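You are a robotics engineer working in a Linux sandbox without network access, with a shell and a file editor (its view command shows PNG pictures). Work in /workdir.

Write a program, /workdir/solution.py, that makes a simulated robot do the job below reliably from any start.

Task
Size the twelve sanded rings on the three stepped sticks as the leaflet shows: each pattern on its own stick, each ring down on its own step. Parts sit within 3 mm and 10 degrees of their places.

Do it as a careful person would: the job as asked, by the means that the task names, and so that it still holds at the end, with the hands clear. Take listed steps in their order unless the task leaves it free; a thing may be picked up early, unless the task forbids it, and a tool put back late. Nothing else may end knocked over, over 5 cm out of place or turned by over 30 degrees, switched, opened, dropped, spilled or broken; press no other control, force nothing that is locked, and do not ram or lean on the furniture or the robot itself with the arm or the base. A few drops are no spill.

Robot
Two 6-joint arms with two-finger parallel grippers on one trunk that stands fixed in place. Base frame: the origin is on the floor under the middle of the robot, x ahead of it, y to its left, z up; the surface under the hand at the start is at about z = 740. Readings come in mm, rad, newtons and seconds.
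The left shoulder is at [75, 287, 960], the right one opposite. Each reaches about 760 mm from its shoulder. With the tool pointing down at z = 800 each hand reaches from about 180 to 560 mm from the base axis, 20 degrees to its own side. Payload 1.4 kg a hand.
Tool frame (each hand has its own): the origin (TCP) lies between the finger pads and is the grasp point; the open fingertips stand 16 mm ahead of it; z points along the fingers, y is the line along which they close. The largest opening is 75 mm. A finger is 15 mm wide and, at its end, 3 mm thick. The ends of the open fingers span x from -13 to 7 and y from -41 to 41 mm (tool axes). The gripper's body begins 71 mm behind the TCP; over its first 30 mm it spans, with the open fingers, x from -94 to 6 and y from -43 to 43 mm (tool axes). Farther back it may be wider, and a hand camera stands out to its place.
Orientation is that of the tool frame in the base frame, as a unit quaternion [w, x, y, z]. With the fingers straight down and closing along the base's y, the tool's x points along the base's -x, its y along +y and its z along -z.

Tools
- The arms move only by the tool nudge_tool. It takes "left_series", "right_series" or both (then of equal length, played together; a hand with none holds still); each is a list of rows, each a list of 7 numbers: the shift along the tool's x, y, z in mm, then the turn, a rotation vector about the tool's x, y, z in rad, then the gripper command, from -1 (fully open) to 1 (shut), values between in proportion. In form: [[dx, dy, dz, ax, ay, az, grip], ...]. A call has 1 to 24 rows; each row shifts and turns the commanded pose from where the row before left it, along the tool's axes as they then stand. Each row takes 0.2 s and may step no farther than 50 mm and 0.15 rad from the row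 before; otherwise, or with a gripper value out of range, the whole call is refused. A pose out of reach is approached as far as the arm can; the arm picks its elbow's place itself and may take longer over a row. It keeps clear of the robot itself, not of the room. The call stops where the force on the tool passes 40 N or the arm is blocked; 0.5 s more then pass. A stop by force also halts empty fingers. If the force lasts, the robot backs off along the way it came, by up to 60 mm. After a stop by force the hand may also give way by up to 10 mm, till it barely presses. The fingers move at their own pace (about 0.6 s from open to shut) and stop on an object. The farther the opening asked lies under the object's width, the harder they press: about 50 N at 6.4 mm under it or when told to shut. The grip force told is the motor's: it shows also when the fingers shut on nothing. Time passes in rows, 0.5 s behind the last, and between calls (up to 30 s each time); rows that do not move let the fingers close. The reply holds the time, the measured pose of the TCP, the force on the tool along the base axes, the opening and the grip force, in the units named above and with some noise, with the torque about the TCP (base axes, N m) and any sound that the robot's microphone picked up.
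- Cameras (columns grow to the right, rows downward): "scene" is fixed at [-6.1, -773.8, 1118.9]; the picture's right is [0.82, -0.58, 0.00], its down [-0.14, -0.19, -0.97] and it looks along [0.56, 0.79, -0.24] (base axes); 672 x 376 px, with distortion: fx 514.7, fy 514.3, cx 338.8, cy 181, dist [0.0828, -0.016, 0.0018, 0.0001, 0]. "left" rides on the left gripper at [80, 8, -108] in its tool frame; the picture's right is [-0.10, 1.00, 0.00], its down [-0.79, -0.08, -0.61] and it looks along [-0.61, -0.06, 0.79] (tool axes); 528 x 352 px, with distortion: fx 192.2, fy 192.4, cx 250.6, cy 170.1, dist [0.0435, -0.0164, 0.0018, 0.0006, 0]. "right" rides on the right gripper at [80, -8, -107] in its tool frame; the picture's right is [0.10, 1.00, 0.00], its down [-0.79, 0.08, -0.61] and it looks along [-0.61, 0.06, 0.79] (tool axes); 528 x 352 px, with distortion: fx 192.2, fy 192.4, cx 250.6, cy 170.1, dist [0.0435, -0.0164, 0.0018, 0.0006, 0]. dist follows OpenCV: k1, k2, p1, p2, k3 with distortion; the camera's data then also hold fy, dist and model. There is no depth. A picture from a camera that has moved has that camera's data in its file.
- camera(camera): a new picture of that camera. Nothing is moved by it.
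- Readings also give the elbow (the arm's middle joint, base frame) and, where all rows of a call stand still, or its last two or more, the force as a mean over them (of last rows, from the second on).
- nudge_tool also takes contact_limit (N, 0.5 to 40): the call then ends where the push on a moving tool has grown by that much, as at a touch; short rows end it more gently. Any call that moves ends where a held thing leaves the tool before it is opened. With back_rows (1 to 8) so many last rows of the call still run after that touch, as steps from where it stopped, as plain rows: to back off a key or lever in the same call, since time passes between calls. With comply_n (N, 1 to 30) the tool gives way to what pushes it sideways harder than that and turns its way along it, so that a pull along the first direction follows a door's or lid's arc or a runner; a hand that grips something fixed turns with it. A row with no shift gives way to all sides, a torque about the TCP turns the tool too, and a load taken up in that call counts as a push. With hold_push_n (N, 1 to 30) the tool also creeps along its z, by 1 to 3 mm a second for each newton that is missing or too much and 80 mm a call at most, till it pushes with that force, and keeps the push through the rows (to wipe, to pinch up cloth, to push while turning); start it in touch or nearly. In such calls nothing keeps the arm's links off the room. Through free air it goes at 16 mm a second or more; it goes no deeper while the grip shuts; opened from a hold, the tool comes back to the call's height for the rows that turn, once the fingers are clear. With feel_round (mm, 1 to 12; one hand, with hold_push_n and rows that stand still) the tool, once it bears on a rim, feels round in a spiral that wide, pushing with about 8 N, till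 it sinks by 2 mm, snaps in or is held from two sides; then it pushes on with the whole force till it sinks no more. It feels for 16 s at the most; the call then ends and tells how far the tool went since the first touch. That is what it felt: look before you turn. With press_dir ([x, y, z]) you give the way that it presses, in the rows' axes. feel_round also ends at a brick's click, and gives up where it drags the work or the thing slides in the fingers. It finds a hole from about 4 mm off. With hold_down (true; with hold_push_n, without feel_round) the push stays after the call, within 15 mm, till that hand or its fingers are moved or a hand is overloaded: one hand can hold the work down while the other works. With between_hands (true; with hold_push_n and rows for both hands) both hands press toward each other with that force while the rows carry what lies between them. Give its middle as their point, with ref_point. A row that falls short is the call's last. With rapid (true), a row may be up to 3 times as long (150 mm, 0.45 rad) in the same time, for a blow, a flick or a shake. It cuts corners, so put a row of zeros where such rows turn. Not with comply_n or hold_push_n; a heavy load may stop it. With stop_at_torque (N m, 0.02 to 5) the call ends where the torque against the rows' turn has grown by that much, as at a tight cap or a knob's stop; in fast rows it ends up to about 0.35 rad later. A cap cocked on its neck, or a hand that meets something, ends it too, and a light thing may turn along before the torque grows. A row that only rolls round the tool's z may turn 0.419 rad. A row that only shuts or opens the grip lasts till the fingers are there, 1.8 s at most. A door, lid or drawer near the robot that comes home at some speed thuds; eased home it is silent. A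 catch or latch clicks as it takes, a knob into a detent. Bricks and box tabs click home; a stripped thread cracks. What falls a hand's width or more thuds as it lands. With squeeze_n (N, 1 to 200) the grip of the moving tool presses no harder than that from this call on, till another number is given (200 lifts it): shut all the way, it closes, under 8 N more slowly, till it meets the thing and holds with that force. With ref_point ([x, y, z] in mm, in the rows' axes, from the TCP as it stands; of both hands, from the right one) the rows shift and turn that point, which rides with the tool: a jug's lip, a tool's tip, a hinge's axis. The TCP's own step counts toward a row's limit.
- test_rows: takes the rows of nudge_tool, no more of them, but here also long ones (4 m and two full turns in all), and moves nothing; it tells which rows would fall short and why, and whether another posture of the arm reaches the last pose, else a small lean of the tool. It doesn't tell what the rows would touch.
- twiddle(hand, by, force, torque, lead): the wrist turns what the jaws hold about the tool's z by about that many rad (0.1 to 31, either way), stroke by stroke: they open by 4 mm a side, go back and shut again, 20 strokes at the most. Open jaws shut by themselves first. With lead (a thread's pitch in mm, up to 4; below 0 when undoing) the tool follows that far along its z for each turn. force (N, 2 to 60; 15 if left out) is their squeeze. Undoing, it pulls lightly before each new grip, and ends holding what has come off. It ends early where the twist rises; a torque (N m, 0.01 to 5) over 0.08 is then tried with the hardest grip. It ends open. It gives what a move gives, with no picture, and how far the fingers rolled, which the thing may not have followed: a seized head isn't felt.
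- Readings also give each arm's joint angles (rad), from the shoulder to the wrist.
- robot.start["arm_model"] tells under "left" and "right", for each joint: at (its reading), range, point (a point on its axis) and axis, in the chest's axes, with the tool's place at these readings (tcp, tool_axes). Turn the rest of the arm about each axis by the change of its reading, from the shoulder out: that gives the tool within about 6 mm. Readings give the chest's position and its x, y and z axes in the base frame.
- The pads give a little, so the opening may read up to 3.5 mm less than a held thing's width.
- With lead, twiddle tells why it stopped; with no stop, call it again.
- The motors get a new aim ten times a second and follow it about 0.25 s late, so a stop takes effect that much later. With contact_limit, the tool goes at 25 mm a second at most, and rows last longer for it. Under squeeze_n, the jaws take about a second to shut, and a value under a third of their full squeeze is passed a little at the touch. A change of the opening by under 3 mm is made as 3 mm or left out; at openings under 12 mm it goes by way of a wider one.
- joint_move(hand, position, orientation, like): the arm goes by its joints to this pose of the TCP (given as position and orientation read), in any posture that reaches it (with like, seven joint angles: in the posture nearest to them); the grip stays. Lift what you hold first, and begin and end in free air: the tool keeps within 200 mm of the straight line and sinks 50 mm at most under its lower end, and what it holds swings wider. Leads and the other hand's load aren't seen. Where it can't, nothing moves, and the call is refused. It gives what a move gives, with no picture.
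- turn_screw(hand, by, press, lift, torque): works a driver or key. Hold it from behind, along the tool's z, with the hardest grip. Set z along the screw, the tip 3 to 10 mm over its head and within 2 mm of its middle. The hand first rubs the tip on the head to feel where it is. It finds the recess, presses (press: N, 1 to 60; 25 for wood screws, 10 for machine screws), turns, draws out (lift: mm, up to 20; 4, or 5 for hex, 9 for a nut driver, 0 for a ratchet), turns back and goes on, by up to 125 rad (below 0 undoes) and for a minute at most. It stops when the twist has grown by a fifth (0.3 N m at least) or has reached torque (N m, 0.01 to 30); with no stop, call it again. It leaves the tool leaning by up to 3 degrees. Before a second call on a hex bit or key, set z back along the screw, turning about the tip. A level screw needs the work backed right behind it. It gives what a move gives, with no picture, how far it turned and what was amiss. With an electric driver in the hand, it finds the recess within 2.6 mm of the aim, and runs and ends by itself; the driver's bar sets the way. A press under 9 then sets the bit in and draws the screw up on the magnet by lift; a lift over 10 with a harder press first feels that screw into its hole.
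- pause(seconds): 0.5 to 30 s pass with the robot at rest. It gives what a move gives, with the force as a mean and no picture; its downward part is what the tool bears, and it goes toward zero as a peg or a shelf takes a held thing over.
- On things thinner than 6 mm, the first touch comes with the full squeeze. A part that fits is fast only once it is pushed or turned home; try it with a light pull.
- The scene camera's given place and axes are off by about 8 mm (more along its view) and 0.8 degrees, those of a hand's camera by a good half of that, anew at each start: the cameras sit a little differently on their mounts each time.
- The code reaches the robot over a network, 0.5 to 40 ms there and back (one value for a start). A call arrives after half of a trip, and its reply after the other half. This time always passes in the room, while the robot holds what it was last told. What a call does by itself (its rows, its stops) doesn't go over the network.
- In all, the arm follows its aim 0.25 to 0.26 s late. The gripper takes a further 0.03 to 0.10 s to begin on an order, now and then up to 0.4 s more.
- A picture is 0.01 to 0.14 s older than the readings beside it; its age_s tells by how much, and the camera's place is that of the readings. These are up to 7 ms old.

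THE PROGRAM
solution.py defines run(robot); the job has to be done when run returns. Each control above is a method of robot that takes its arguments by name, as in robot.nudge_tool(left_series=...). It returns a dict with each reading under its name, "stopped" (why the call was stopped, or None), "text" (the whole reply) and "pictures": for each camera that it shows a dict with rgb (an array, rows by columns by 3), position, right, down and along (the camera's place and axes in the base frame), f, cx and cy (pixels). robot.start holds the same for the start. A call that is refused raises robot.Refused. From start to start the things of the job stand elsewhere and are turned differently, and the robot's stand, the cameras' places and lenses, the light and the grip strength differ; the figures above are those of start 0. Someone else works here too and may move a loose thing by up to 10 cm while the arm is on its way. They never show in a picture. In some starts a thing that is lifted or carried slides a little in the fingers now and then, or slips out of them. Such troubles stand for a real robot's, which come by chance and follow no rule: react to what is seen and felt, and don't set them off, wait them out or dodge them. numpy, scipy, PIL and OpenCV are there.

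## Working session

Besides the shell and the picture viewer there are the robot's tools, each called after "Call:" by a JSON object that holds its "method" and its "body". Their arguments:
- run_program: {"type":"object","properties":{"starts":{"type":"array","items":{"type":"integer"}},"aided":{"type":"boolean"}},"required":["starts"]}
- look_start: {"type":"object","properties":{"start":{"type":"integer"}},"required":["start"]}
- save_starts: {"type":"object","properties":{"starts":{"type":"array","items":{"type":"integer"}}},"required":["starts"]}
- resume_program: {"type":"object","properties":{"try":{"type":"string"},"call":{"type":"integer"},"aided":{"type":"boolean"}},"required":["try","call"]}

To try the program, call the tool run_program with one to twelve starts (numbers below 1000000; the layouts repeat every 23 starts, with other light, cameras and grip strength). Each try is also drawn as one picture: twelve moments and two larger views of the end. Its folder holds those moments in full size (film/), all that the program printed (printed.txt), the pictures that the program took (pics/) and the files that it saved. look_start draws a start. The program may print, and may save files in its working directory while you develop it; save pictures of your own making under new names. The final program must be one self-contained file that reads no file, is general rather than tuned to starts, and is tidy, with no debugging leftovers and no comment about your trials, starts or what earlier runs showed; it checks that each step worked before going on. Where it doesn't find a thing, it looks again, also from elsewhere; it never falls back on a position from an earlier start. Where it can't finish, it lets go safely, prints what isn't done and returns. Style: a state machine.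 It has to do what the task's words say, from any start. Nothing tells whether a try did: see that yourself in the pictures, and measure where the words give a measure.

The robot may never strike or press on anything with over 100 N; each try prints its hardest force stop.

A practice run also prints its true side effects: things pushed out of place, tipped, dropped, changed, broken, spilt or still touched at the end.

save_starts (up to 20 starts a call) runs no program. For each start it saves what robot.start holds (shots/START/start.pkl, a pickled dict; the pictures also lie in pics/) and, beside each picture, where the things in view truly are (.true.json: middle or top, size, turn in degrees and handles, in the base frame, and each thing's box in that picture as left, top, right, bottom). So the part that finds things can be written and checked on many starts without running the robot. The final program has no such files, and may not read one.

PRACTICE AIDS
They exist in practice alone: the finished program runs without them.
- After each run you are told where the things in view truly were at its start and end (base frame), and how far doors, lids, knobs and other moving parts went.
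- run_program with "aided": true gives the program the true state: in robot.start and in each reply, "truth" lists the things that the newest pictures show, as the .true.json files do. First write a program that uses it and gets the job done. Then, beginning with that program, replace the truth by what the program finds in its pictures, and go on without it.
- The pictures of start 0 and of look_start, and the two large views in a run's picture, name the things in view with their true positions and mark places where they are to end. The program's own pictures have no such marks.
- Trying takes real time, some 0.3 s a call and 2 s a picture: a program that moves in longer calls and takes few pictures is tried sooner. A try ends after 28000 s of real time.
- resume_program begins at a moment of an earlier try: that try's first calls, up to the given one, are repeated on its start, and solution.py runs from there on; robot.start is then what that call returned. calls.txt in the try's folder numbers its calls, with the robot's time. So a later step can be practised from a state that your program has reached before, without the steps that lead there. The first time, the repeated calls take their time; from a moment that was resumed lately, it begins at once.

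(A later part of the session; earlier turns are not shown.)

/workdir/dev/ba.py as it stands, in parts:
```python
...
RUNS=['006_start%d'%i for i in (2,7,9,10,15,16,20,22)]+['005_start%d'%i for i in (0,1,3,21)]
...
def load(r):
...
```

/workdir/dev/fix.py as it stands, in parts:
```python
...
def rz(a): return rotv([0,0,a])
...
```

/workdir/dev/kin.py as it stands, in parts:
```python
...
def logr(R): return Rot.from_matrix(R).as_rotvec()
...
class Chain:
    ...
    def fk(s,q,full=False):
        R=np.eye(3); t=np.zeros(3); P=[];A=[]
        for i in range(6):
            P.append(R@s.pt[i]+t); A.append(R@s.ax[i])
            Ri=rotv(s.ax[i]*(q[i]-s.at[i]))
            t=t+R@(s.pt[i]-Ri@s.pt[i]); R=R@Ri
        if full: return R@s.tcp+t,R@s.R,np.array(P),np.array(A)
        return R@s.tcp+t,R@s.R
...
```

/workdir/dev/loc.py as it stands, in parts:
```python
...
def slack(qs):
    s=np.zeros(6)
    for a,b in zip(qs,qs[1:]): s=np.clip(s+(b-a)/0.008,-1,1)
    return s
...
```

View /workdir/v/a.png

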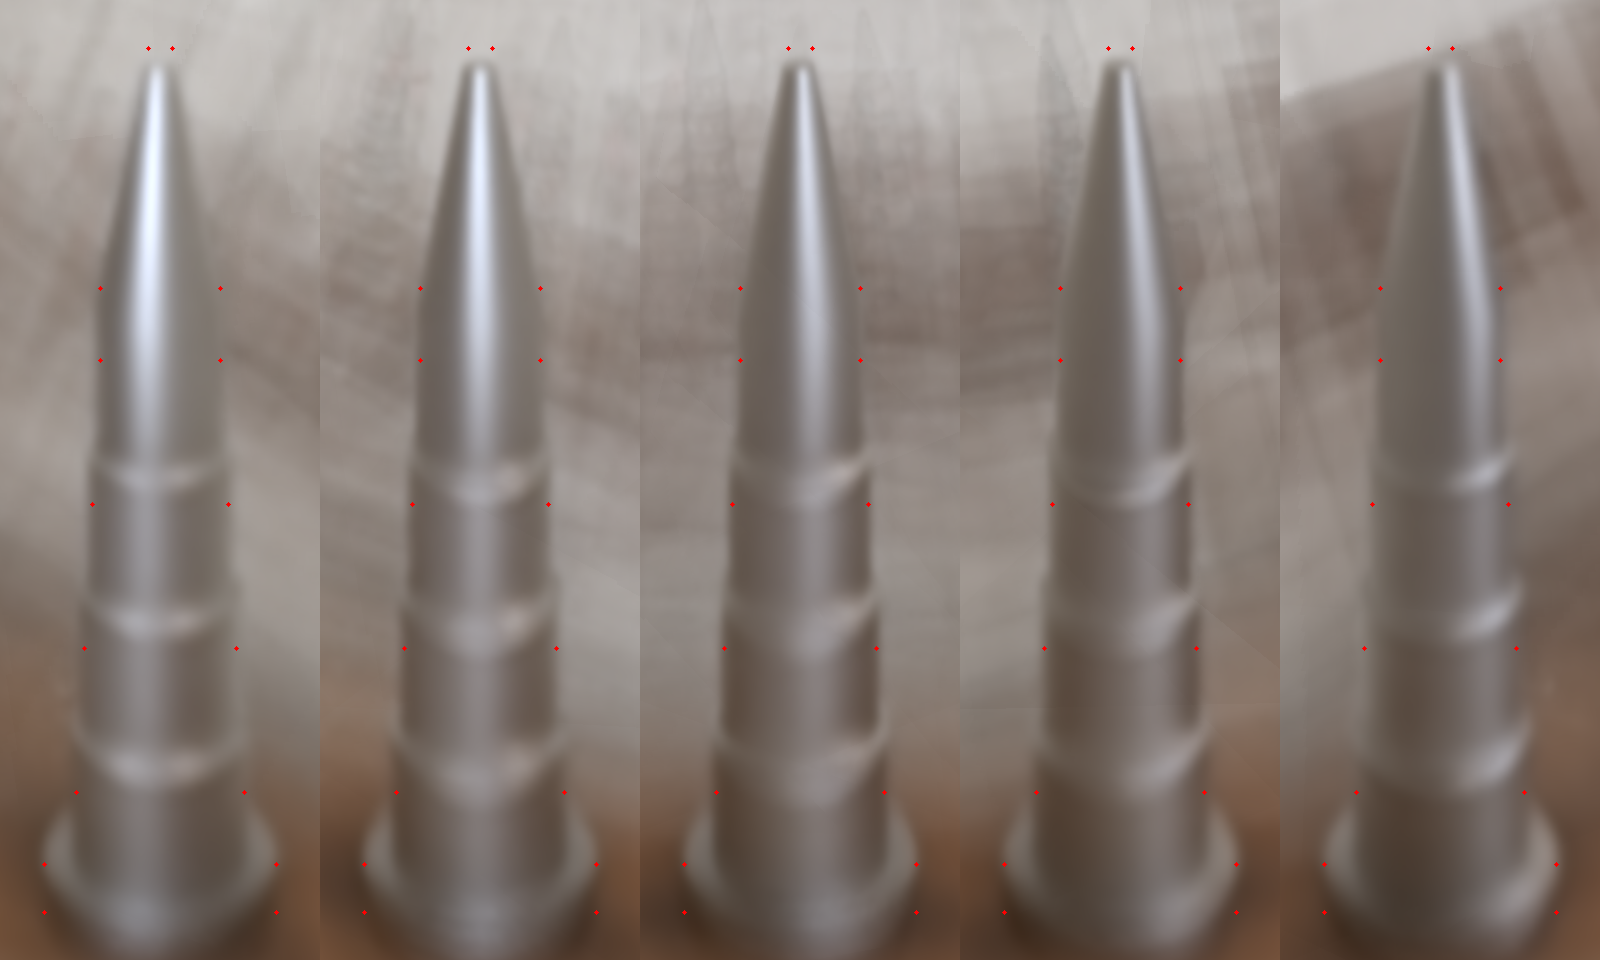

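```bash
cd /workdir/dev
cat > k1.py <<'E'
from ba import *
out=[]
for r in RUNS:
    u=load(r); ch={h:Chain(u['L'][0][2],h) for h in ('left','right')}
    L=u['L']
    for s in u['S']:
        if s.fit[0]<0.5*s.fit[1] or s.fit[0]<40: continue
        qs=[np.array(o[s.hand+'_joint angles'])[J] for n,k,o in L[:s.i] if 'left_position' in o]
        out.append(dict(run=r,hand=s.hand,i=s.i,q=s.q,qs=qs,p=s.p,R=s.R,C=s.C,mp=s.mp,mR=s.mR,ch=ch[s.hand],tp=s.tp,tR=s.tR))
pickle.dump(out,open('kin.pkl','wb')); print(len(out))
E
python3 k1.py; cat > k2.py <<'E'
from loc import *
O=pickle.load(open('kin.pkl','rb'))
def solve(o):
    ch=o['ch']; tR=o['R']@o['mR'].T; tp=o['p']-tR@o['mp']; q=o['q'].copy()
    for _ in range(5):
        p,R,P,A=ch.fk(q,True); Jq=np.vstack([np.cross(A,p-P).T,A.T]); q=q+np.linalg.solve(Jq,np.r_[tp-p,logr(tR@R.T)])
    Jc=np.linalg.inv(np.vstack([np.cross(A,o['p']-P).T,A.T]))
    return q-o['q'],np.sqrt(np.diag(Jc@o['C']@Jc.T))
if __name__=='__main__':
  ch=O[0]['ch']; print(ch.pt,ch.ax,ch.tcp,ch.at,ch.rng)
  for run,h in (('005_start3','right'),('005_start0','left')):
    print(run,h)
    for o in O:
        if o['run']==run and o['hand']==h:
            d,s=solve(o); print(o['i'],o['q'],int(np.degrees(np.arccos(-o['tR'][2,2]))),slack(o['qs']).round().astype(int),(d*1e3).round().astype(int),(s*1e3).round().astype(int))
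E
python3 k2.py
```

```text
349
[[  59.9 -300.2  919.1]
 [  79.9 -300.3  960. ]
 [ 198.2 -301.1 1196. ]
 [ 440.1 -302.6 1124.5]
 [ 480.7 -302.9 1051.1]
 [ 441.7 -303.  1015.2]] [[ 0.    0.    1.  ]
 [ 0.01  1.    0.  ]
 [ 0.01  1.    0.  ]
 [ 0.01  1.    0.  ]
 [-1.    0.01 -0.02]
 [ 0.02 -0.01 -1.  ]] [ 399.7 -304.4  883.5] [-0.01  0.46  1.63  1.03  1.58 -0.01] [[-2.58  3.02]
 [-1.54  2.06]
 [ 0.03  3.05]
 [-1.54  1.54]
 [ 0.03  3.11]
 [-2.06  2.06]]
005_start3 right
4 [ 0.29  0.47  1.64  0.83  1.42 -0.58] 14 [ 1  1 -1 -1 -1 -1] [ 14 -66  87 -93  10 -19] [0 1 1 1 1 1]
6 [0.93 0.66 1.32 0.98 1.65 0.44] 11 [ 1  1 -1  1  1  1] [ 31 -38  56 -78  11  -6] [0 1 2 1 0 0]
8 [ 0.51  0.64  1.67  0.26  1.35 -0.33] 34 [-1 -1  1 -1 -1 -1] [ 24 -56  82 -96  18 -21] [0 0 1 1 1 0]
10 [ 0.51  0.2   2.12  0.57  1.44 -0.46] 16 [-1 -1  1  1  1 -1] [ 30 -59  58 -71  13  -5] [1 0 1 1 1 1]
12 [0.8  0.85 1.06 0.9  1.73 0.45] 21 [ 1  1 -1  1  1  1] [ 26 -53  89 -92  13 -13] [0 1 2 1 0 0]
14 [ 0.62  0.67  1.5   0.7   1.45 -0.4 ] 17 [-1 -1  1 -1 -1 -1] [ 29 -52  79 -92  16 -11] [0 0 1 1 1 1]
16 [ 0.38 -0.07  2.17  0.73  1.69  0.4 ] 18 [-1 -1  1  1  1  1] [ 34 -64  48 -49   8  -8] [1 1 1 1 1 1]
18 [0.5  0.82 1.04 1.16 1.64 0.44] 7 [ 1  1 -1  1 -1  1] [  17  -74  120 -111    9  -17] [0 1 1 1 0 0]
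20 [0.5  0.69 1.55 0.55 1.69 0.31] 21 [ 1 -1  1 -1  1 -1] [ 18 -55  81 -89  11 -16] [0 0 1 1 1 0]
22 [ 0.67  0.56  1.56  0.68  1.45 -0.32] 20 [ 1 -1  1  1 -1 -1] [ 27 -51  70 -86  19 -10] [1 1 1 1 1 1]
24 [-0.01 -0.34  2.35  0.64  1.64  0.13] 27 [-1 -1  1 -1  1  1] [ 12 -83  44 -32   4 -27] [1 1 1 1 1 1]
26 [ 0.23 -0.03  2.37  0.43  1.74  0.39] 23 [ 1  1  1 -1  1  1] [ 19 -72  55 -50   6 -17] [1 1 0 1 1 1]
28 [0.4  0.2  1.88 0.97 1.59 0.18] 5 [ 1  1 -1  1 -1 -1] [ 23 -59  61 -71   7 -10] [1 1 1 2 1 1]
30 [ 0.59  0.01  2.22  0.54  1.4  -0.41] 23 [ 1 -1  1 -1 -1 -1] [ 40 -59  47 -62  25   1] [1 1 1 2 1 1]
32 [ 0.61  0.85  1.23  0.78  1.43 -0.42] 18 [ 1  1 -1  1  1 -1] [  23  -62  102 -108   12  -16] [0 0 1 1 1 1]
34 [ 0.57  0.91  0.73  1.33  1.54 -0.16] 10 [-1  1 -1  1  1  1] [  26  -98  168 -137    7  -15] [0 1 3 2 1 1]
36 [ 0.69  0.92  0.67  1.26  1.44 -0.44] 18 [ 1  1 -1 -1 -1 -1] [  22 -103  182 -144   17  -13] [1 2 3 2 1 1]
38 [0.94 0.6  1.69 0.38 1.61 0.08] 27 [ 1 -1  1 -1  1  1] [ 32 -33  48 -76  24 -12] [0 1 1 2 1 1]
40 [0.88 0.72 1.28 0.68 1.81 0.47] 29 [-1  1 -1  1  1  1] [ 35 -41  63 -76  18 -12] [0 1 2 2 1 1]
42 [1.07 0.64 1.48 0.59 1.82 0.47] 28 [ 1 -1  1 -1  1  1] [ 34 -24  36 -61  20  -7] [0 1 1 1 1 1]
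47 [0.56 1.   0.64 0.81 1.89 0.37] 42 [ 0  0 -1  1  1  1] [  18 -119  215 -154   15  -23] [1 3 8 6 2 1]
49 [0.56 0.72 1.35 0.41 2.09 0.51] 46 [-1 -1  1 -1  1  1] [ 24 -57  90 -84  17 -21] [0 0 1 1 1 0]
51 [0.64 0.81 1.09 0.51 1.65 0.08] 42 [ 1  1 -1  1 -1 -1] [  21  -67  109 -104   21  -22] [1 1 2 2 1 1]
53 [0.47 0.85 0.97 0.54 1.78 0.22] 46 [-1  1 -1  1  1  1] [  21  -88  151 -125   14  -28] [1 2 5 5 1 1]
55 [0.4  0.74 1.21 0.47 1.74 0.18] 42 [-1 -1  1 -1 -1 -1] [  20  -73  116 -105   17  -25] [1 1 2 2 1 1]
005_start0 left
61 [ 0.04 -0.01  2.49  0.15  1.4  -0.31] 30 [ 1  1  1 -1 -1  0] [ 36  -5  22 -39  63  39] [1 1 1 1 1 1]
63 [0.78 0.45 1.81 0.73 1.6  0.23] 8 [ 1  1 -1  1  1  1] [ 22  20  -7 -10  42  28] [0 1 1 1 1 1]
65 [0.41 0.27 1.93 0.48 1.61 0.06] 26 [-1 -1  1 -1  1 -1] [ 28   9   2 -12  54  28] [0 0 1 1 1 0]
68 [ 0.34  0.7   1.16  0.98  1.42 -0.48] 19 [-1  1 -1  1 -1 -1] [ 27 -15  42 -50  57  29] [0 1 1 1 0 0]
71 [ 0.91  0.88  0.93  1.22  1.56 -0.01] 6 [ 1  1  1 -1  1  1] [ 22  26 -16  -8  49  28] [0 1 2 1 1 1]
73 [ 0.58  0.3   2.07  0.56  1.43 -0.58] 14 [-1 -1  1 -1 -1 -1] [ 38  -2  29 -54  59  39] [1 0 1 1 1 1]
75 [ 0.72  0.69  1.5   0.64  1.5  -0.21] 17 [ 1  1 -1  1  1  1] [ 24  12   2 -23  55  27] [0 0 1 1 1 1]
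77 [ 0.57  0.39  1.77  0.47  1.28 -0.46] 33 [-1 -1  1 -1 -1 -1] [ 35  -2  21 -42  69  32] [0 0 1 1 1 1]
79 [0.36 0.43 1.9  0.57 1.58 0.08] 14 [-1  1  1  1  1  1] [ 27   9   5 -18  44  30] [0 0 1 1 0 1]
81 [0.22 0.31 2.09 0.79 1.58 0.07] 3 [-1 -1  1  1  0 -1] [ 31   7  19 -35  37  35] [1 1 1 1 0 1]
84 [0.1  0.25 1.97 0.25 1.79 0.28] 39 [-1  1 -1 -1  1  1] [18  8 -8  7 37 23] [1 1 1 2 2 1]
86 [ 0.41  0.44  1.59  0.59  1.41 -0.28] 31 [ 1  1 -1  1 -1 -1] [ 25  -2  15 -28  64  26] [0 1 1 1 1 0]
88 [-0.03  0.15  2.18  0.32  1.6   0.06] 28 [-1 -1  1 -1  1  1] [ 24   5   8 -15  42  27] [1 1 1 2 1 1]
90 [ 0.84  0.84  1.08  0.62  1.46 -0.16] 34 [ 1  1 -1  1 -1 -1] [ 21  22 -21  -7  66  19] [0 1 2 2 1 0]
92 [ 0.01  0.24  2.33 -0.07  1.74  0.24] 37 [-1 -1  1 -1  1  1] [20  8 -6  2 38 26] [1 2 1 2 1 1]
94 [0.62 0.87 1.07 1.18 1.58 0.28] 1 [ 1  1 -1  1 -1  1] [ 17  21 -13  -7  40  26] [0 1 2 1 0 0]
96 [-0.03  0.07  1.96  0.74  1.77  0.46] 23 [-1 -1  1 -1  1  1] [16  7  5 -4 27 26] [2 2 2 3 2 2]
98 [ 0.56  0.61  1.65  0.79  1.54 -0.47] 5 [ 1  1 -1  1 -1 -1] [ 24  -2  29 -46  53  32] [0 0 1 1 1 1]
100 [0.77 0.07 2.34 0.03 1.73 0.19] 40 [ 1 -1  1 -1  1  1] [ 29  24 -16   0  60  26] [1 0 1 1 1 0]
102 [0.85 0.78 1.3  0.79 1.61 0.12] 15 [ 1  1 -1  1 -1 -1] [ 19  28 -24  -1  52  27] [0 1 1 1 1 0]
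105 [0.45 0.65 1.39 0.24 1.61 0.03] 49 [-1 -1  1 -1 -1 -1] [ 21  15 -22  11  55  15] [1 1 2 2 1 1]
107 [0.64 0.62 1.45 0.34 2.04 0.46] 48 [ 1 -1  1  1  1  1] [ 10  27 -42  31  38  23] [0 0 1 2 1 1]
109 [0.65 0.62 1.46 0.21 1.75 0.16] 49 [ 1 -1  1 -1 -1 -1] [ 17  22 -32  17  54  16] [0 1 1 2 1 0]
111 [ 0.35  0.63  1.31  0.5   1.43 -0.18] 40 [-1  0 -1  1 -1 -1] [ 24   2   6 -16  61  19] [0 1 2 2 1 0]
113 [0.64 0.93 0.8  0.82 1.91 0.47] 38 [ 1  1 -1  1  1  1] [  10   59 -102   59   36   21] [0 2 5 4 1 1]
115 [0.65 0.78 1.25 0.39 1.9  0.34] 45 [ 1 -1  1 -1  1 -1] [ 12  32 -48  30  44  21] [0 1 1 2 1 0]
```

```bash
cd /workdir/dev; cat > k3.py <<'E'
from loc import *
O=pickle.load(open('kin.pkl','rb'))
for o in O:
    tR=o['R']@o['mR'].T; tp=o['p']-tR@o['mp']; p,R,P,A=o['ch'].fk(o['q'],True)
    B=rz(np.arctan2(*(p-P[0])[1::-1])); o['dp']=(tp-p)@B; o['dw']=logr(tR@R.T)@B*1e3; o['tilt']=np.degrees(np.arctan2((R[:,2]@B)[0],-R[2,2])); o['r']=np.hypot(*(p-P[0])[:2]); o['z']=p[2]
for run,h in (('005_start3','right'),('005_start0','left')):
    print(run,h)
    for o in O:
        if o['run']==run and o['hand']==h: print(o['q'],'%3d r%3d z%3d'%(o['tilt'],o['r'],o['z']),slack(o['qs']).round().astype(int),o['dp'].round(1),o['dw'].round().astype(int))
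for run in sorted({o['run'] for o in O}):
  for h in ('left','right'):
    a=np.array([np.r_[o['dp'],o['dw']] for o in O if o['run']==run and o['hand']==h]); print(run,h,a.mean(0).round(),a.std(0).round(1))
E
python3 k3.py
```

```text
005_start3 right
[ 0.29  0.47  1.64  0.83  1.42 -0.58]  12 r395 z878 [ 1  1 -1 -1 -1 -1] [0.6 3.2 4.1] [-14 -75  30]
[0.93 0.66 1.32 0.98 1.65 0.44]  10 r436 z880 [ 1  1 -1  1  1  1] [ 5.6 11.6  2.3] [-12 -60  34]
[ 0.51  0.64  1.67  0.26  1.35 -0.33]  33 r494 z827 [-1 -1  1 -1 -1 -1] [0.3 7.9 9.7] [-29 -73  30]
[ 0.51  0.2   2.12  0.57  1.44 -0.46]  14 r314 z853 [-1 -1  1  1  1 -1] [2.3 7.3 5. ] [-13 -72  31]
[0.8  0.85 1.06 0.9  1.73 0.45]  19 r512 z870 [ 1  1 -1  1  1  1] [ 2.5 10.6  4.1] [-15 -54  33]
[ 0.62  0.67  1.5   0.7   1.45 -0.4 ]  15 r446 z838 [-1 -1  1 -1 -1 -1] [2.7 9.7 4.4] [-18 -68  35]
[ 0.38 -0.07  2.17  0.73  1.69  0.4 ]  17 r277 z907 [-1 -1  1  1  1  1] [-0.2  7.6  5.2] [ -9 -65  38]
[0.5  0.82 1.04 1.16 1.64 0.44]   6 r454 z882 [ 1  1 -1  1 -1  1] [0.7 5.5 1.9] [-12 -64  32]
[0.5  0.69 1.55 0.55 1.69 0.31]  20 r462 z819 [ 1 -1  1 -1  1 -1] [0.4 6.  6.2] [-15 -61  29]
[ 0.67  0.56  1.56  0.68  1.45 -0.32]  19 r442 z868 [ 1 -1  1  1 -1 -1] [3.  8.3 5.5] [-21 -68  29]
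[-0.01 -0.34  2.35  0.64  1.64  0.13]  27 r252 z924 [-1 -1  1 -1  1  1] [-2.3  1.1  7.4] [-14 -70  33]
[ 0.23 -0.03  2.37  0.43  1.74  0.39]  21 r281 z858 [ 1  1  1 -1  1  1] [-1.3  3.5  6.4] [ -9 -64  32]
[0.4  0.2  1.88 0.97 1.59 0.18]   4 r293 z906 [ 1  1 -1  1 -1 -1] [1.3 5.3 1.3] [ -8 -69  32]
[ 0.59  0.01  2.22  0.54  1.4  -0.41]  21 r304 z884 [ 1 -1  1 -1 -1 -1] [2.8 8.  6.6] [-24 -73  29]
[ 0.61  0.85  1.23  0.78  1.43 -0.42]  16 r491 z827 [ 1  1 -1  1  1 -1] [2.5 8.6 4.6] [-16 -70  34]
[ 0.57  0.91  0.73  1.33  1.54 -0.16]   9 r474 z921 [-1  1 -1  1  1  1] [ 1.7 10.6  2.5] [ -8 -67  39]
[ 0.69  0.92  0.67  1.26  1.44 -0.44]  16 r507 z931 [ 1  1 -1 -1 -1 -1] [2.  7.8 3.6] [-20 -67  29]
[0.94 0.6  1.69 0.38 1.61 0.08]  27 r463 z828 [ 1 -1  1 -1  1  1] [ 4.8 10.7  6.1] [-25 -60  31]
[0.88 0.72 1.28 0.68 1.81 0.47]  27 r514 z878 [-1  1 -1  1  1  1] [ 2.6 14.6  6.1] [-19 -52  36]
[1.07 0.64 1.48 0.59 1.82 0.47]  25 r483 z861 [ 1 -1  1 -1  1  1] [ 4.9 13.1  4.6] [-18 -48  31]
[0.56 1.   0.64 0.81 1.89 0.37]  40 r611 z934 [ 0  0 -1  1  1  1] [-4.2  7.4  9.5] [-22 -53  24]
[0.56 0.72 1.35 0.41 2.09 0.51]  40 r550 z887 [-1 -1  1 -1  1  1] [-4.7  9.3  8.3] [-19 -43  27]
[0.64 0.81 1.09 0.51 1.65 0.08]  42 r591 z916 [ 1  1 -1  1 -1 -1] [-1.4  7.8 10.3] [-29 -61  22]
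[0.47 0.85 0.97 0.54 1.78 0.22]  45 r609 z930 [-1  1 -1  1  1  1] [-5.   9.  10.5] [-26 -58  29]
[0.4  0.74 1.21 0.47 1.74 0.18]  42 r575 z913 [-1 -1  1 -1 -1 -1] [-4.3  7.2 10.3] [-27 -58  26]
005_start0 left
[ 0.04 -0.01  2.49  0.15  1.4  -0.31]  29 r297 z839 [ 1  1  1 -1 -1  0] [ 0.7 -2.  -2.1] [ 36 -16  28]
[0.78 0.45 1.81 0.73 1.6  0.23]   8 r354 z843 [ 1  1 -1  1  1  1] [ 2.5 -2.1 -5.6] [37  3 11]
[0.41 0.27 1.93 0.48 1.61 0.06]  26 r393 z885 [-1 -1  1 -1  1 -1] [ 1.4 -3.2 -3. ] [35 -3 22]
[ 0.34  0.7   1.16  0.98  1.42 -0.48]  17 r477 z908 [-1  1 -1  1 -1 -1] [ 1.5 -4.7 -3.6] [ 45 -20  18]
[ 0.91  0.88  0.93  1.22  1.56 -0.01]   6 r459 z884 [ 1  1  1 -1  1  1] [ 3.7 -3.4 -7.9] [46  2 11]
[ 0.58  0.3   2.07  0.56  1.43 -0.58]  11 r326 z833 [-1 -1  1 -1 -1 -1] [ 1.6 -4.  -4.8] [ 49 -24  13]
[ 0.72  0.69  1.5   0.64  1.5  -0.21]  17 r452 z825 [ 1  1 -1  1  1  1] [ 3.2 -3.  -4.8] [44 -9 18]
[ 0.57  0.39  1.77  0.47  1.28 -0.46]  30 r441 z889 [-1 -1  1 -1 -1 -1] [ 2.6 -5.1 -3.7] [ 45 -13  26]
[0.36 0.43 1.9  0.57 1.58 0.08]  14 r365 z831 [-1  1  1  1  1  1] [ 1.6 -3.8 -3.8] [36 -6 13]
[0.22 0.31 2.09 0.79 1.58 0.07]  -3 r252 z831 [-1 -1  1  1  0 -1] [ 0.3 -3.3 -6.6] [ 38 -10   2]
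[0.1  0.25 1.97 0.25 1.79 0.28]  38 r432 z900 [-1  1 -1 -1  1  1] [ 0.7 -2.8 -0.4] [15  0 23]
[ 0.41  0.44  1.59  0.59  1.41 -0.28]  30 r463 z915 [ 1  1 -1  1 -1 -1] [ 2.2 -1.9 -2.2] [ 42 -11  30]
[-0.03  0.15  2.18  0.32  1.6   0.06]  28 r353 z863 [-1 -1  1 -1  1  1] [ 0.2 -2.8 -2.7] [24 -4 19]
[ 0.84  0.84  1.08  0.62  1.46 -0.16]  34 r567 z884 [ 1  1 -1  1 -1 -1] [ 5.  -1.6 -4.4] [44 -4 32]
[ 0.01  0.24  2.33 -0.07  1.74  0.24]  36 r372 z823 [-1 -1  1 -1  1  1] [ 0.8 -2.3 -0.8] [16 -1 23]
[0.62 0.87 1.07 1.18 1.58 0.28]   0 r433 z855 [ 1  1 -1  1 -1  1] [ 3.1 -1.7 -6.7] [40  2  9]
[-0.03  0.07  1.96  0.74  1.77  0.46]  21 r334 z928 [-1 -1  1 -1  1  1] [-0.1 -1.8 -3.1] [16  2 18]
[ 0.56  0.61  1.65  0.79  1.54 -0.47]   5 r382 z823 [ 1  1 -1  1 -1 -1] [ 0.9 -1.7 -5.1] [ 49 -22  13]
[0.77 0.07 2.34 0.03 1.73 0.19]  40 r368 z868 [ 1 -1  1 -1  1  1] [ 3.4 -2.2 -2.2] [30  1 29]
[0.85 0.78 1.3  0.79 1.61 0.12]  15 r470 z838 [ 1  1 -1  1 -1 -1] [ 4.1 -1.5 -6.3] [43  2 21]
[0.45 0.65 1.39 0.24 1.61 0.03]  49 r578 z922 [-1 -1  1 -1 -1 -1] [ 2.7 -4.  -0.7] [25  2 30]
[0.64 0.62 1.45 0.34 2.04 0.46]  43 r544 z908 [ 1 -1  1  1  1  1] [ 3.3 -0.8 -0.9] [15  3 30]
[0.65 0.62 1.46 0.21 1.75 0.16]  48 r567 z914 [ 1 -1  1 -1 -1 -1] [ 3.4 -1.6 -1.2] [25  3 33]
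[ 0.35  0.63  1.31  0.5   1.43 -0.18]  40 r547 z926 [-1  0 -1  1 -1 -1] [ 2.  -3.7 -1.7] [34 -6 30]
[0.64 0.93 0.8  0.82 1.91 0.47]  35 r584 z922 [ 1  1 -1  1  1  1] [ 4.4 -1.3 -2.2] [19  7 26]
[0.65 0.78 1.25 0.39 1.9  0.34]  42 r579 z890 [ 1 -1  1 -1  1 -1] [ 3.5 -1.3 -2.6] [20  6 31]
005_start0 left [ 2. -3. -3. 33. -4. 22.] [ 1.4  1.1  2.  11.2  8.5  8.3]
005_start0 right [ -3.  -5.  -4. -17.  40.  11.] [1.8 3.5 2.3 5.9 4.7 3.1]
005_start1 left [-3.  8. -8.  2. 74. 33.] [2.4 5.9 4.4 7.9 7.8 3.4]
005_start1 right [ -0.  -2.  -2. -38.  28.  18.] [0.8 3.  2.  5.3 5.1 9.4]
005_start21 left [-1.  3. -2. 10. 21.  3.] [1.  2.4 2.4 5.2 4.2 3.1]
005_start21 right [  1.  -3.  -3. -63.  23.  23.] [ 1.   3.1  2.1  6.6  6.8 13.7]
005_start3 left [ -1.   3.  -2.  39.  23. -14.] [0.9 2.2 1.8 5.2 3.9 7.2]
005_start3 right [  1.   8.   6. -18. -63.  31.] [3.  3.  2.7 6.3 8.  3.8]
006_start10 left [-0. -0.  1. 60.  2. -9.] [ 1.2  1.6  1.2  5.   2.7 11.4]
006_start10 right [ -1.   1.   3.  31. -18. -33.] [2.3 0.7 1.3 8.7 6.3 9.8]
006_start15 left [ -3.   3.  -4.  29.  35. -30.] [ 2.   2.5  3.1  7.8 11.1  4.6]
006_start15 right [ -1.  -0.   1. -13.   2.   8.] [0.7 1.  0.5 3.2 2.  1.9]
006_start16 left [ -0.  -5.  10. -39. -85.  32.] [ 7.2  5.2  6.1  7.8 23.1 13.2]
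006_start16 right [ -0.   1.   2. -26. -11.  24.] [1.2 0.7 1.  4.8 4.  5.2]
006_start2 left [-1.  2. -1.  1. 13. -3.] [0.4 1.7 1.  5.2 1.9 2.5]
006_start2 right [ -6.  -7. -11.  -6.  94.  63.] [ 7.9  6.6  6.9 15.8 23.8  2.2]
006_start20 left [-2.  2. -3. 25. 29. -5.] [1.4 2.1 2.1 3.8 7.9 4.4]
006_start20 right [ -4.  -6.  -9.  31.  66. -50.] [ 5.1  5.6  6.1 10.9 20.7 10.1]
006_start22 left [ -2.   1.   0. -34.   1.  10.] [ 1.   0.8  1.3  3.6  2.5 10.4]
006_start22 right [ -0.  -1.   1. -48.   3.  56.] [ 0.9  1.   1.1 11.8  7.5  8.8]
006_start7 left [  0.  -4.   7. -18. -58.  53.] [ 5.2  2.7  4.7 16.  22.3  6.6]
006_start7 right [ -2.  -2.  -3. -18.  30.  -2.] [1.6 2.8 2.6 4.  9.5 3.4]
006_start9 left [ -6.   7.  -9. -11.  75.  17.] [ 5.6  4.8  5.3  6.  17.6  3.7]
006_start9 right [ -2.  -2.  -5. -16.  37. -12.] [1.8 2.8 2.8 6.6 7.4 1.3]
```

```bash
cd /workdir/dev; sed -i "s/(('005_start3','right'),('005_start0','left'))/(('006_start2','right'),('006_start16','left'),('006_start20','right'),('006_start9','left'),('005_start1','left'))/" k3.py; python3 k3.py | head -66
```

```text
006_start2 right
[0.13 0.28 1.69 0.99 1.59 0.13]  10 r342 z931 [ 1  1 -1  1  1  1] [-2.3 -3.6 -0.8] [17 80 60]
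[0.71 0.76 0.95 1.26 1.66 0.53]   9 r455 z932 [ 1  1 -1  1  1  1] [ -9.2 -14.   -3.6] [15 93 59]
[0.8  1.08 0.4  1.37 1.64 0.53]  16 r523 z922 [ 1  1 -1  1 -1  1] [-26.8 -16.5 -26.2] [  3 157  59]
[0.36 0.51 1.49 0.8  1.67 0.25]  20 r438 z904 [-1 -1  1 -1  1 -1] [-4.5 -7.2 -6.7] [-1 92 65]
[-0.14  0.35  1.72  0.62  1.47 -0.2 ]  25 r419 z905 [-1 -1  1 -1 -1 -1] [-1.7  3.2 -7.4] [ 0 76 65]
[0.49 0.64 1.27 0.58 1.64 0.1 ]  37 r539 z930 [ 1  1 -1 -1  1  1] [ -4.4 -11.3 -12.4] [-22  91  64]
[ 0.18  0.45  1.65  0.34  1.52 -0.07]  40 r499 z916 [-1 -1  1 -1 -1 -1] [ -1.   -3.2 -12.7] [-21  80  64]
[0.68 0.43 2.02 0.03 1.82 0.32]  38 r447 z837 [ 1  1  1 -1  1  1] [ -5.  -13.9 -13.3] [-27 101  63]
[-0.    0.1   2.49 -0.15  1.5  -0.07]  40 r348 z834 [-1  1  1 -1 -1 -1] [  1.1   0.2 -12.3] [-20  77  63]
006_start16 left
[0.14 0.28 1.68 1.   1.59 0.13]  10 r341 z931 [ 1  1 -1  1  1  1] [-0.7 -1.2  3.9] [-34 -81  47]
[0.71 0.75 0.96 1.27 1.66 0.52]   8 r451 z933 [ 1  1 -1  1  1  1] [  0.6 -10.4   0.1] [-31 -76  46]
[0.81 1.14 0.35 1.57 1.64 0.52]   4 r481 z907 [ 1  1 -1  1 -1  1] [ 19.4 -10.7  22.7] [ -23 -150   49]
[0.36 0.5  1.52 0.79 1.67 0.25]  19 r430 z898 [-1 -1  1 -1  1 -1] [-1.5 -6.6  6. ] [-40 -80  35]
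[-0.14  0.35  1.72  0.62  1.46 -0.21]  25 r420 z908 [-1 -1  1 -1 -1 -1] [-2.   4.4 10.2] [-42 -75  36]
[0.49 0.63 1.29 0.57 1.65 0.1 ]  37 r536 z928 [ 1  1 -1 -1  1  1] [-4.7 -6.9  9.2] [-44 -75  21]
[ 0.18  0.43  1.66  0.34  1.51 -0.07]  40 r497 z919 [-1 -1  1 -1 -1 -1] [-5.9 -3.2 12.5] [-44 -72  17]
[0.69 0.42 2.03 0.03 1.83 0.31]  38 r445 z837 [ 1  1  1 -1  1  1] [ -2.7 -11.2   9.4] [-50 -79  15]
[-0.01  0.1   2.49 -0.15  1.5  -0.07]  40 r348 z834 [-1  1  1 -1 -1 -1] [-4.   0.6 13.5] [-45 -77  18]
006_start20 right
[0.14 0.27 1.69 0.99 1.59 0.13]  10 r341 z932 [ 1  1 -1  1  1  1] [-0.7 -1.4 -0.7] [ 25  54 -63]
[0.7  0.75 0.96 1.26 1.65 0.52]   9 r454 z932 [ 1  1 -1  1  1  1] [ -3.4 -11.4  -3.7] [ 15  59 -63]
[0.8  1.07 0.41 1.41 1.65 0.52]  13 r512 z923 [ 1  1 -1  1  1  1] [-18.2 -13.4 -23.5] [ 15 124 -64]
[0.36 0.51 1.48 0.8  1.67 0.25]  20 r440 z905 [-1 -1  1 -1  1 -1] [-2.9 -5.3 -6.5] [ 27  61 -54]
[-0.14  0.36  1.72  0.61  1.46 -0.21]  25 r421 z904 [-1 -1  1 -1 -1 -1] [-2.5  3.4 -4.8] [ 39  63 -51]
[0.49 0.63 1.29 0.56 1.65 0.09]  37 r537 z928 [ 1  1 -1 -1  1  1] [-2.8 -9.5 -9.5] [ 36  60 -43]
[ 0.18  0.44  1.66  0.33  1.51 -0.07]  40 r498 z916 [-1 -1  1 -1 -1 -1] [-1.8 -3.  -9.9] [ 43  64 -40]
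[0.68 0.42 2.01 0.03 1.82 0.31]  39 r449 z839 [ 1  1  1 -1  1  1] [ -4.2 -11.1 -10.7] [ 31  55 -38]
[-0.01  0.1   2.49 -0.16  1.5  -0.09]  40 r350 z835 [ 0  1  1 -1 -1 -1] [-1.2  0.3 -7.7] [ 47  59 -41]
006_start9 left
[0.14 0.28 1.68 0.99 1.59 0.13]  10 r343 z931 [ 1  1 -1  1  1  1] [-2.5  4.9 -1.5] [-9 66 21]
[0.7  0.76 0.96 1.26 1.66 0.52]   9 r453 z932 [ 1  1 -1  1  1  1] [-7.6 12.2 -2.5] [-4 65 22]
[0.8  1.08 0.4  1.42 1.64 0.52]  13 r513 z922 [ 1  1 -1  1 -1  1] [-20.8  13.7 -20.1] [ -1 124  22]
[0.36 0.5  1.48 0.8  1.67 0.25]  20 r438 z906 [-1 -1  1 -1  1 -1] [-4.8  5.7 -5.5] [-10  69  17]
[-0.13  0.35  1.72  0.62  1.46 -0.21]  25 r418 z905 [-1 -1  1 -1 -1 -1] [-2.6 -1.3 -6.2] [-17  71  18]
[0.49 0.63 1.28 0.57 1.64 0.09]  37 r539 z930 [ 1  1 -1 -1  1  1] [ -4.8   9.3 -10. ] [-12  69  14]
[ 0.18  0.44  1.66  0.34  1.51 -0.07]  40 r497 z917 [-1 -1  1 -1 -1 -1] [ -2.6   3.5 -11.8] [-16  73  13]
[0.68 0.42 2.03 0.03 1.82 0.31]  38 r445 z837 [ 1  1  1 -1  1  1] [ -5.7  11.7 -10.2] [-8 67 13]
[-0.    0.1   2.49 -0.15  1.5  -0.08]  40 r347 z832 [ 0  1  1 -1 -1 -1] [-1.6  2.1 -8.9] [-21  71  16]
005_start1 left
[0.73 0.59 1.29 1.18 1.58 0.13]   3 r392 z915 [ 1  1 -1 -1  1  1] [-3.4 13.8 -1.6] [16 71 36]
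[-0.13  0.27  1.91  0.55  1.27 -0.61]  24 r387 z886 [-1 -1  1 -1 -1 -1] [-2.4 -2.  -6.2] [-3 83 34]
[ 0.56 -0.01  2.4   0.11  1.52 -0.07]  37 r338 z869 [ 1 -1  1 -1  1  1] [ -3.5  10.6 -11.3] [-8 77 34]
[ 0.95  0.64  1.49  0.78  1.48 -0.41]  12 r431 z847 [ 1  1 -1  1 -1 -1] [-8.8 17.1 -5. ] [13 79 36]
[ 0.17  0.06  2.09  0.69  1.54 -0.1 ]  17 r302 z896 [-1 -1  1 -1  1  1] [-1.2  2.6 -4.1] [ 3 71 33]
[0.65 0.12 1.98 0.57 1.8  0.41]  27 r367 z919 [ 1  1 -1 -1  1  1] [-3.9 12.  -7.9] [ 3 67 36]
[0.77 0.64 1.57 0.84 1.6  0.38]   5 r392 z831 [ 1  1 -1  1 -1 -1] [-5.  14.7 -2. ] [13 71 36]
[ 0.56  0.33  1.74  0.87  1.47 -0.49]  11 r360 z901 [-1 -1  1  1 -1 -1] [-4.4  9.5 -4.5] [14 79 32]
[ 0.94  0.33  1.83  0.51  1.56 -0.01]  26 r410 z888 [ 1 -1  1 -1  1  1] [-8.5 15.9 -8.7] [ 2 77 34]
[ 0.12  0.45  1.99  0.18  1.23 -0.52]  31 r425 z823 [-1  1  1 -1 -1 -1] [-2.2  2.3 -8.4] [-6 86 33]
[ 0.25  0.59  1.65  0.84  1.55 -0.14]   3 r366 z831 [ 1  1 -1  1  1  1] [-0.6  5.9  0.2] [12 69 36]
[0.18 0.31 2.2  0.13 1.76 0.33]  29 r372 z818 [-1 -1  1 -1  1  1] [-1.4  1.8 -8.3] [-1 69 29]
[0.72 0.18 2.35 0.07 1.7  0.19]  31 r345 z826 [ 1 -1  1 -1 -1 -1] [-5.  13.5 -9.4] [-1 73 36]
[ 0.59 -0.11  2.61  0.04  1.92  0.45]  35 r288 z842 [-1 -1  1 -1  1  1] [-1.3  9.3 -9.5] [ 1 61 28]
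[0.89 0.14 2.08 0.48 1.88 0.56]  26 r357 z889 [ 1  1 -1  1 -1  1] [-6.  16.3 -8. ] [ 8 66 36]
[0.18 0.03 2.24 0.29 1.98 0.54]  35 r356 z895 [-1 -1  1 -1  1 -1] [-0.3  1.9 -8.5] [ 0 59 27]
[0.06 0.58 1.27 0.88 1.75 0.4 ]  24 r476 z934 [-1  1 -1  1 -1 -1] [-0.8  0.5 -6.2] [ 1 68 32]
[0.84 0.74 1.12 0.88 1.62 0.12]  22 r502 z903 [ 1  1 -1  1 -1 -1] [-6.9 15.7 -8.3] [ 7 77 36]
[-0.07 -0.07  2.42  0.29  1.54 -0.05]  28 r294 z860 [-1 -1  1 -1 -1 -1] [-2.3 -1.2 -7.7] [-2 75 34]
[ 0.    0.58  1.51  1.04  1.56 -0.34]   0 r368 z871 [ 1  1 -1  1  1 -1] [0.4 1.  1.2] [11 64 36]
[ 0.52  0.74  1.24  0.38  1.37 -0.2 ]  44 r584 z910 [ 1  1 -1 -1 -1  1] [ -2.5  12.2 -13.9] [-9 84 32]
[0.48 0.74 1.24 0.46 1.6  0.04]  40 r567 z899 [-1  1 -1  1  1  1] [ -2.8   6.9 -13.6] [-6 80 26]
[0.48 0.5  1.68 0.13 1.75 0.16]  47 r527 z904 [-1 -1  1 -1  1  1] [ -1.4   7.3 -15. ] [-8 75 25]
[ 0.59  0.77  1.22  0.34  1.29 -0.26]  47 r597 z911 [ 1  1 -1  1 -1 -1] [ -2.8  12.5 -16. ] [-10  88  34]
[ 0.32  0.87  0.92  0.72  1.27 -0.39]  37 r583 z922 [-1  1 -1  1 -1 -1] [ -2.8   6.6 -12.2] [-7 88 31]
```

```bash
cd /workdir/dev; cat > k4.py <<'E'
from loc import *
O=pickle.load(open('kin.pkl','rb'))
for o in O:
    p,R=o['ch'].fk(o['q']); e=np.r_[o['tp']-p,logr(o['tR']@R.T)*1e3]
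    if np.abs(e).max()>3.5 or o['q'][2]<0.62: 
        tR=o['R']@o['mR'].T; tp=o['p']-tR@o['mp']
        print(o['run'],o['hand'],o['q'],e.round(1),(tp-o['tp']).round(1),(logr(tR@o['tR'].T)*1e3).round())
E
python3 k4.py
```

```text
006_start2 right [0.8  1.08 0.4  1.37 1.64 0.53] [ 0.5  0.2  0.1  1.6 -1.4 -0.5] [ -6.8 -31.  -26.3] [-115.  111.   60.]
006_start2 left [0.8  1.1  0.38 1.53 1.64 0.52] [-0.3  0.3  0.4 -1.1  0.9  0.8] [ 2.5  4.3 -1.9] [19.  4. -1.]
006_start7 right [0.8  1.08 0.43 1.48 1.64 0.53] [-0.4 -0.   0.  -0.2 -1.8  1. ] [ 0.5 -8.5 -9. ] [-58.  22.  -1.]
006_start7 left [0.8  1.1  0.41 1.54 1.64 0.52] [ 0.1  0.1 -0.1  0.4 -0.7  0.2] [  5.4 -14.6  18.7] [-81. -89.  62.]
006_start9 right [0.8  1.08 0.42 1.48 1.64 0.52] [-0.   0.1 -0.1 -0.9 -0.4  0.3] [  0.3  -9.  -10.2] [-60.  19. -12.]
006_start9 left [0.8  1.08 0.4  1.42 1.64 0.52] [ 0.1  0.1 -0.  -1.6 -0.  -0.9] [ -4.3  24.4 -20.1] [92. 85. 23.]
006_start10 right [0.81 1.1  0.38 1.54 1.64 0.53] [ 0.1 -0.3  0.4  1.3  0.5 -0.7] [2.4 3.6 4.9] [ 33. -13. -46.]
006_start10 left [0.8  1.09 0.4  1.52 1.64 0.53] [ 0.4 -0.1  0.2  1.  -0.3 -0.5] [ 2.6  0.4 -1.9] [ 49. -45. -22.]
006_start15 right [0.8  1.09 0.4  1.52 1.64 0.53] [-0.2 -0.2 -0.  -1.3  1.4 -0.5] [ 1.4 -1.4 -0.5] [-15. -11.   9.]
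006_start15 left [0.8  1.09 0.42 1.48 1.64 0.52] [-0.3 -0.6 -0.1 -1.   0.3 -0.8] [ -0.8  11.3 -11.1] [ 65.  24. -34.]
006_start16 right [0.8  1.09 0.42 1.52 1.64 0.52] [-0.2  0.7  0.2  1.6 -0.2  0.7] [1.2 1.4 0. ] [-11. -21.  31.]
006_start16 left [0.81 1.14 0.35 1.57 1.64 0.52] [-0.3  0.2  0.3  0.2 -1.   0.8] [  5.5 -21.7  22.4] [-126.  -83.   49.]
006_start20 right [0.8  1.07 0.41 1.41 1.65 0.52] [ 0.5 -0.1  0.2  2.3  0.7 -0.6] [ -3.1 -22.3 -23.7] [-83.  95. -63.]
006_start20 right [0.36 0.51 1.48 0.8  1.67 0.25] [-0.1 -0.7 -1.   0.1  4.4 -0.2] [-0.8 -5.2 -5.5] [  4.  62. -53.]
006_start20 left [0.14 0.28 1.69 0.99 1.59 0.13] [-0.3 -0.5 -0.6  0.   2.5 -3.5] [-0.8  2.6  0.6] [23. 17. -6.]
006_start20 left [0.81 1.07 0.45 1.49 1.64 0.53] [-0.2 -0.4  0.1 -0.8  1.1 -1.7] [ 0.1  8.5 -8.3] [58. 11. -9.]
006_start20 left [-0.    0.11  2.49 -0.16  1.5  -0.07] [-0.1 -0.4 -0.4 -0.9  1.1 -4.4] [-2.   0.6 -2.2] [20. 24.  5.]
006_start22 right [0.8  1.08 0.42 1.51 1.64 0.53] [ 0.5 -0.2 -0.   1.  -0.5 -2.1] [ 2.5 -0.8 -1.1] [-32. -20.  68.]
006_start22 left [0.81 1.11 0.38 1.54 1.64 0.53] [-0.  -0.3 -0.   0.9  1.  -1.1] [ 0.3  2.7 -1.4] [-19.  18.  25.]
005_start0 left [0.64 0.62 1.45 0.34 2.04 0.46] [ 0.7 -0.6  1.  -1.  -4.1  1. ] [ 1.7 -1.7 -1.9] [16. -1. 29.]
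005_start1 right [0.55 1.09 0.57 0.85 1.94 0.47] [ 0.1 -0.2 -0.2  0.1 -0.3 -1.5] [ 0.2 -4.2 -3.8] [-54.  15.   8.]
005_start1 right [0.42 0.74 1.25 0.35 1.64 0.06] [-0.1  0.4  0.3  0.3 -0.   3.6] [-0.2 -0.2 -6.4] [-52.  13.   3.]
005_start3 left [0.94 1.15 0.56 1.3  1.63 0.48] [-0.1 -0.2  0.1 -1.   1.3  0.5] [ 3.8  5.9 -3.5] [ 48. -20. -22.]
```

```bash
cd /workdir/dev; cat > k5.py <<'E'
from loc import *
from scipy.optimize import minimize
O=[o for o in pickle.load(open('kin.pkl','rb')) if o['q'][2]>0.55]
def skew(v): return np.cross(np.eye(3),v)
def feats(o,w=np.zeros(9)):
    ch=o['ch']; q=o['q']; p,R,P,A=ch.fk(q+w[:6],True); p=p+w[6:]; P=P+w[6:]; c=p+R@o['mp']
    Jq=np.vstack([np.cross(A,c-P).T,A.T]); p0,_,P0,A0=ch.fk(o['qs'][0],True)
    com=p+R@[0,0,-90]; pts=[(P[1]+P[2])/2,(P[2]+P[3])/2,P[4],com]; ms=[1.3,1.2,0.7,0.9]; first=[1,2,3,5]
    tau=np.array([sum(m*A[j]@np.cross(x-P[j],[0,0,-9.81e-3]) for x,m,f in zip(pts,ms,first) if f>=j) for j in range(6)])
    T=np.r_[np.eye(3),np.zeros((3,3))]; qm=q-[0.4,0.5,1.6,0.4,1.57,0]
    F=dict(off=Jq-np.r_[np.cross(A0,p0-P0).T,np.zeros((3,6))],base=T,brot=np.r_[-skew(c-P[0]),np.eye(3)],gain=Jq*qm,quad=Jq*qm**2,slack=Jq*slack(o['qs']),tau=Jq*tau,sgn=Jq*np.tanh(tau/0.1),mp=np.r_[R,np.zeros((3,3))],mr=np.r_[np.zeros((3,3)),R])
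    e=np.r_[o['p']-c,logr(o['R']@(R@o['mR']).T)]+Jq@w[:6]+T@w[6:]
    return F,e,Jq
G={}
for o in O: G.setdefault((o['run'],o['hand']),[]).append(o)
data=[]
for k,g in G.items():
    w=np.zeros(9)
    for _ in range(2):
        fs=[feats(o,w) for o in g]; A=np.vstack([np.c_[f[2],f[0]['base']]*np.r_[1,1,1,200,200,200][:,None] for f in fs]); e=np.concatenate([f[1]*np.r_[1,1,1,200,200,200] for f in fs])
        w=np.linalg.solve(A.T@A+np.diag(1/np.r_[[.02]*6,[20]*3]**2),A.T@e)
    data.append((k,np.vstack([np.hstack(list(f[0].values())) for f in fs]),np.concatenate([f[1] for f in fs]),[f[2] for f in fs],[o['C'] for o in g]))
names=[(k,v.shape[1]) for k,v in fs[0][0].items()]; n=sum(x[1] for x in names)
s0=np.r_[[.02]*6,[2]*3,[.003]*3,[.005]*6,[.003]*6,[.003]*6,[.002]*6,[.002]*6,[1]*3,[.003]*3,[.002]*6,.3,.3,.3,.001,.001,.001]
def nll(ls):
    s2=(s0*np.exp(ls))**2; f=0.05*ls@ls; g=0.1*ls
    for k,A,e,Js,Cs in data:
        K=(A*s2[:n])@A.T+block_diag(*[C+(Jq*s2[n:n+6])@Jq.T+np.diag(s2[n+6:]) for Jq,C in zip(Js,Cs)]); sc=np.sqrt(np.diag(K)); Ki=np.linalg.inv(K/sc/sc[:,None])/sc/sc[:,None]; a=Ki@e
        f+=0.5*e@a+0.5*np.linalg.slogdet(K/sc/sc[:,None])[1]+np.log(sc).sum(); W=Ki-np.outer(a,a); g[:n]+=((W@A)*A).sum(0)*s2[:n]
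        for i,Jq in enumerate(Js): w=W[6*i:6*i+6,6*i:6*i+6]; g[n:n+6]+=((w@Jq)*Jq).sum(0)*s2[n:n+6]; g[n+6:]+=np.diag(w)*s2[n+6:]
    return f,g
o=minimize(nll,np.zeros(len(s0)),jac=True,method='L-BFGS-B'); s=s0*np.exp(o.x); print(o.fun); i=0
W=[]
for k,A,e,Js,Cs in data:
    K=(A*s[:n]**2)@A.T+block_diag(*[C+(Jq*s[n:n+6]**2)@Jq.T+np.diag(s[n+6:]**2) for Jq,C in zip(Js,Cs)]); W.append(s[:n]**2*(A.T@np.linalg.solve(K,e)))
W=np.array(W)
for k,m in names+[('wq',6),('wp',3),('wr',3)]:
    u=1 if k in('base','mp','wp') else 1e3; print(k,s[i:i+m]*u,W[:,i:i+m].mean(0)*u); i+=m
print((W[:,:6]*1e3).round())
E
time python3 k5.py
```

```text
-5668.885250140969
off [ 6.37  1.67  1.38 40.77 22.72 33.87] [ 0.76  0.06  0.01 12.6   5.31 -2.94]
base [2.79 4.6  1.92] [ 0.54 -0.45 -0.96]
brot [ 2.69 12.98  1.2 ] [  0.06 -11.91  -0.04]
gain [0.41 1.75 1.7  2.   8.24 1.27] [ 0.08  0.18 -0.97 -1.11 -5.84 -0.39]
quad [0.56 1.19 0.26 0.36 0.94 1.59] [ 0.02 -0.08 -0.01 -0.01 -0.01  0.24]
slack [2.17 0.65 0.1  0.3  1.28 0.88] [-2.07 -0.51  0.02 -0.11 -1.06 -0.75]
tau [2.   0.45 0.99 2.54 1.01 2.01] [ 0.    0.34  0.6   1.87 -0.03 -0.01]
sgn [2.   7.01 2.64 1.93 0.32 5.44] [ 0.    4.66  0.34  0.64 -0.02 -0.87]
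mp [0.65 1.57 1.34] [-0.31  0.15 -0.64]
mr [6.43 5.6  1.92] [ 0.56 -1.68 -0.08]
wq [0.94 0.64 0.47 0.77 0.92 0.5 ] []
wp [0.03 0.2  0.21] []
wr [0.72 0.12 0.71] []
[[ -5.  -0.  -0.  91. -29. -64.]
 [ -1.   1.   0.  13.  -2.  -3.]
 [  4.   1.   0.  23.  17.  -2.]
 [  3.   0.   0. -45.   7.  63.]
 [  5.   0.  -0.  35.  12.  13.]
 [ -1.   1.  -0.  68.  -5.  21.]
 [ -7.   0.   0. -17. -28.  41.]
 [ 13.   0.  -0.   6.  55. -20.]
 [  1.   0.   0.   3.   6. -11.]
 [  0.   1.  -0.  27.  12. -38.]
 [  4.  -0.   0. -16.  11. -30.]
 [ -9.  -0.  -0. -71. -30.  46.]
 [-12.   0.   1.  58. -22.  52.]
 [  5.   0.   0.  25.  20.  -8.]
 [  2.   0.  -0.   0.  14. -69.]
 [ -9.   0.  -0.   3. -33.  18.]
 [  3.   0.   0.  32.   3. -11.]
 [ -2.  -0.   1. -27.   7.   5.]
 [  6.  -1.  -0.  30.  29. -23.]
 [ -2.  -0.   1.  70.  10.  30.]
 [ -1.  -1.  -1. -62.  -3. -36.]
 [ 11.  -0.  -0.  22.  28. -16.]
 [ 10.  -0.   1.  24.  43. -33.]
 [  1.   0.  -0.   9.   3.   4.]]
real	0m4.596s
user	0m8.213s
sys	0m0.071s
```

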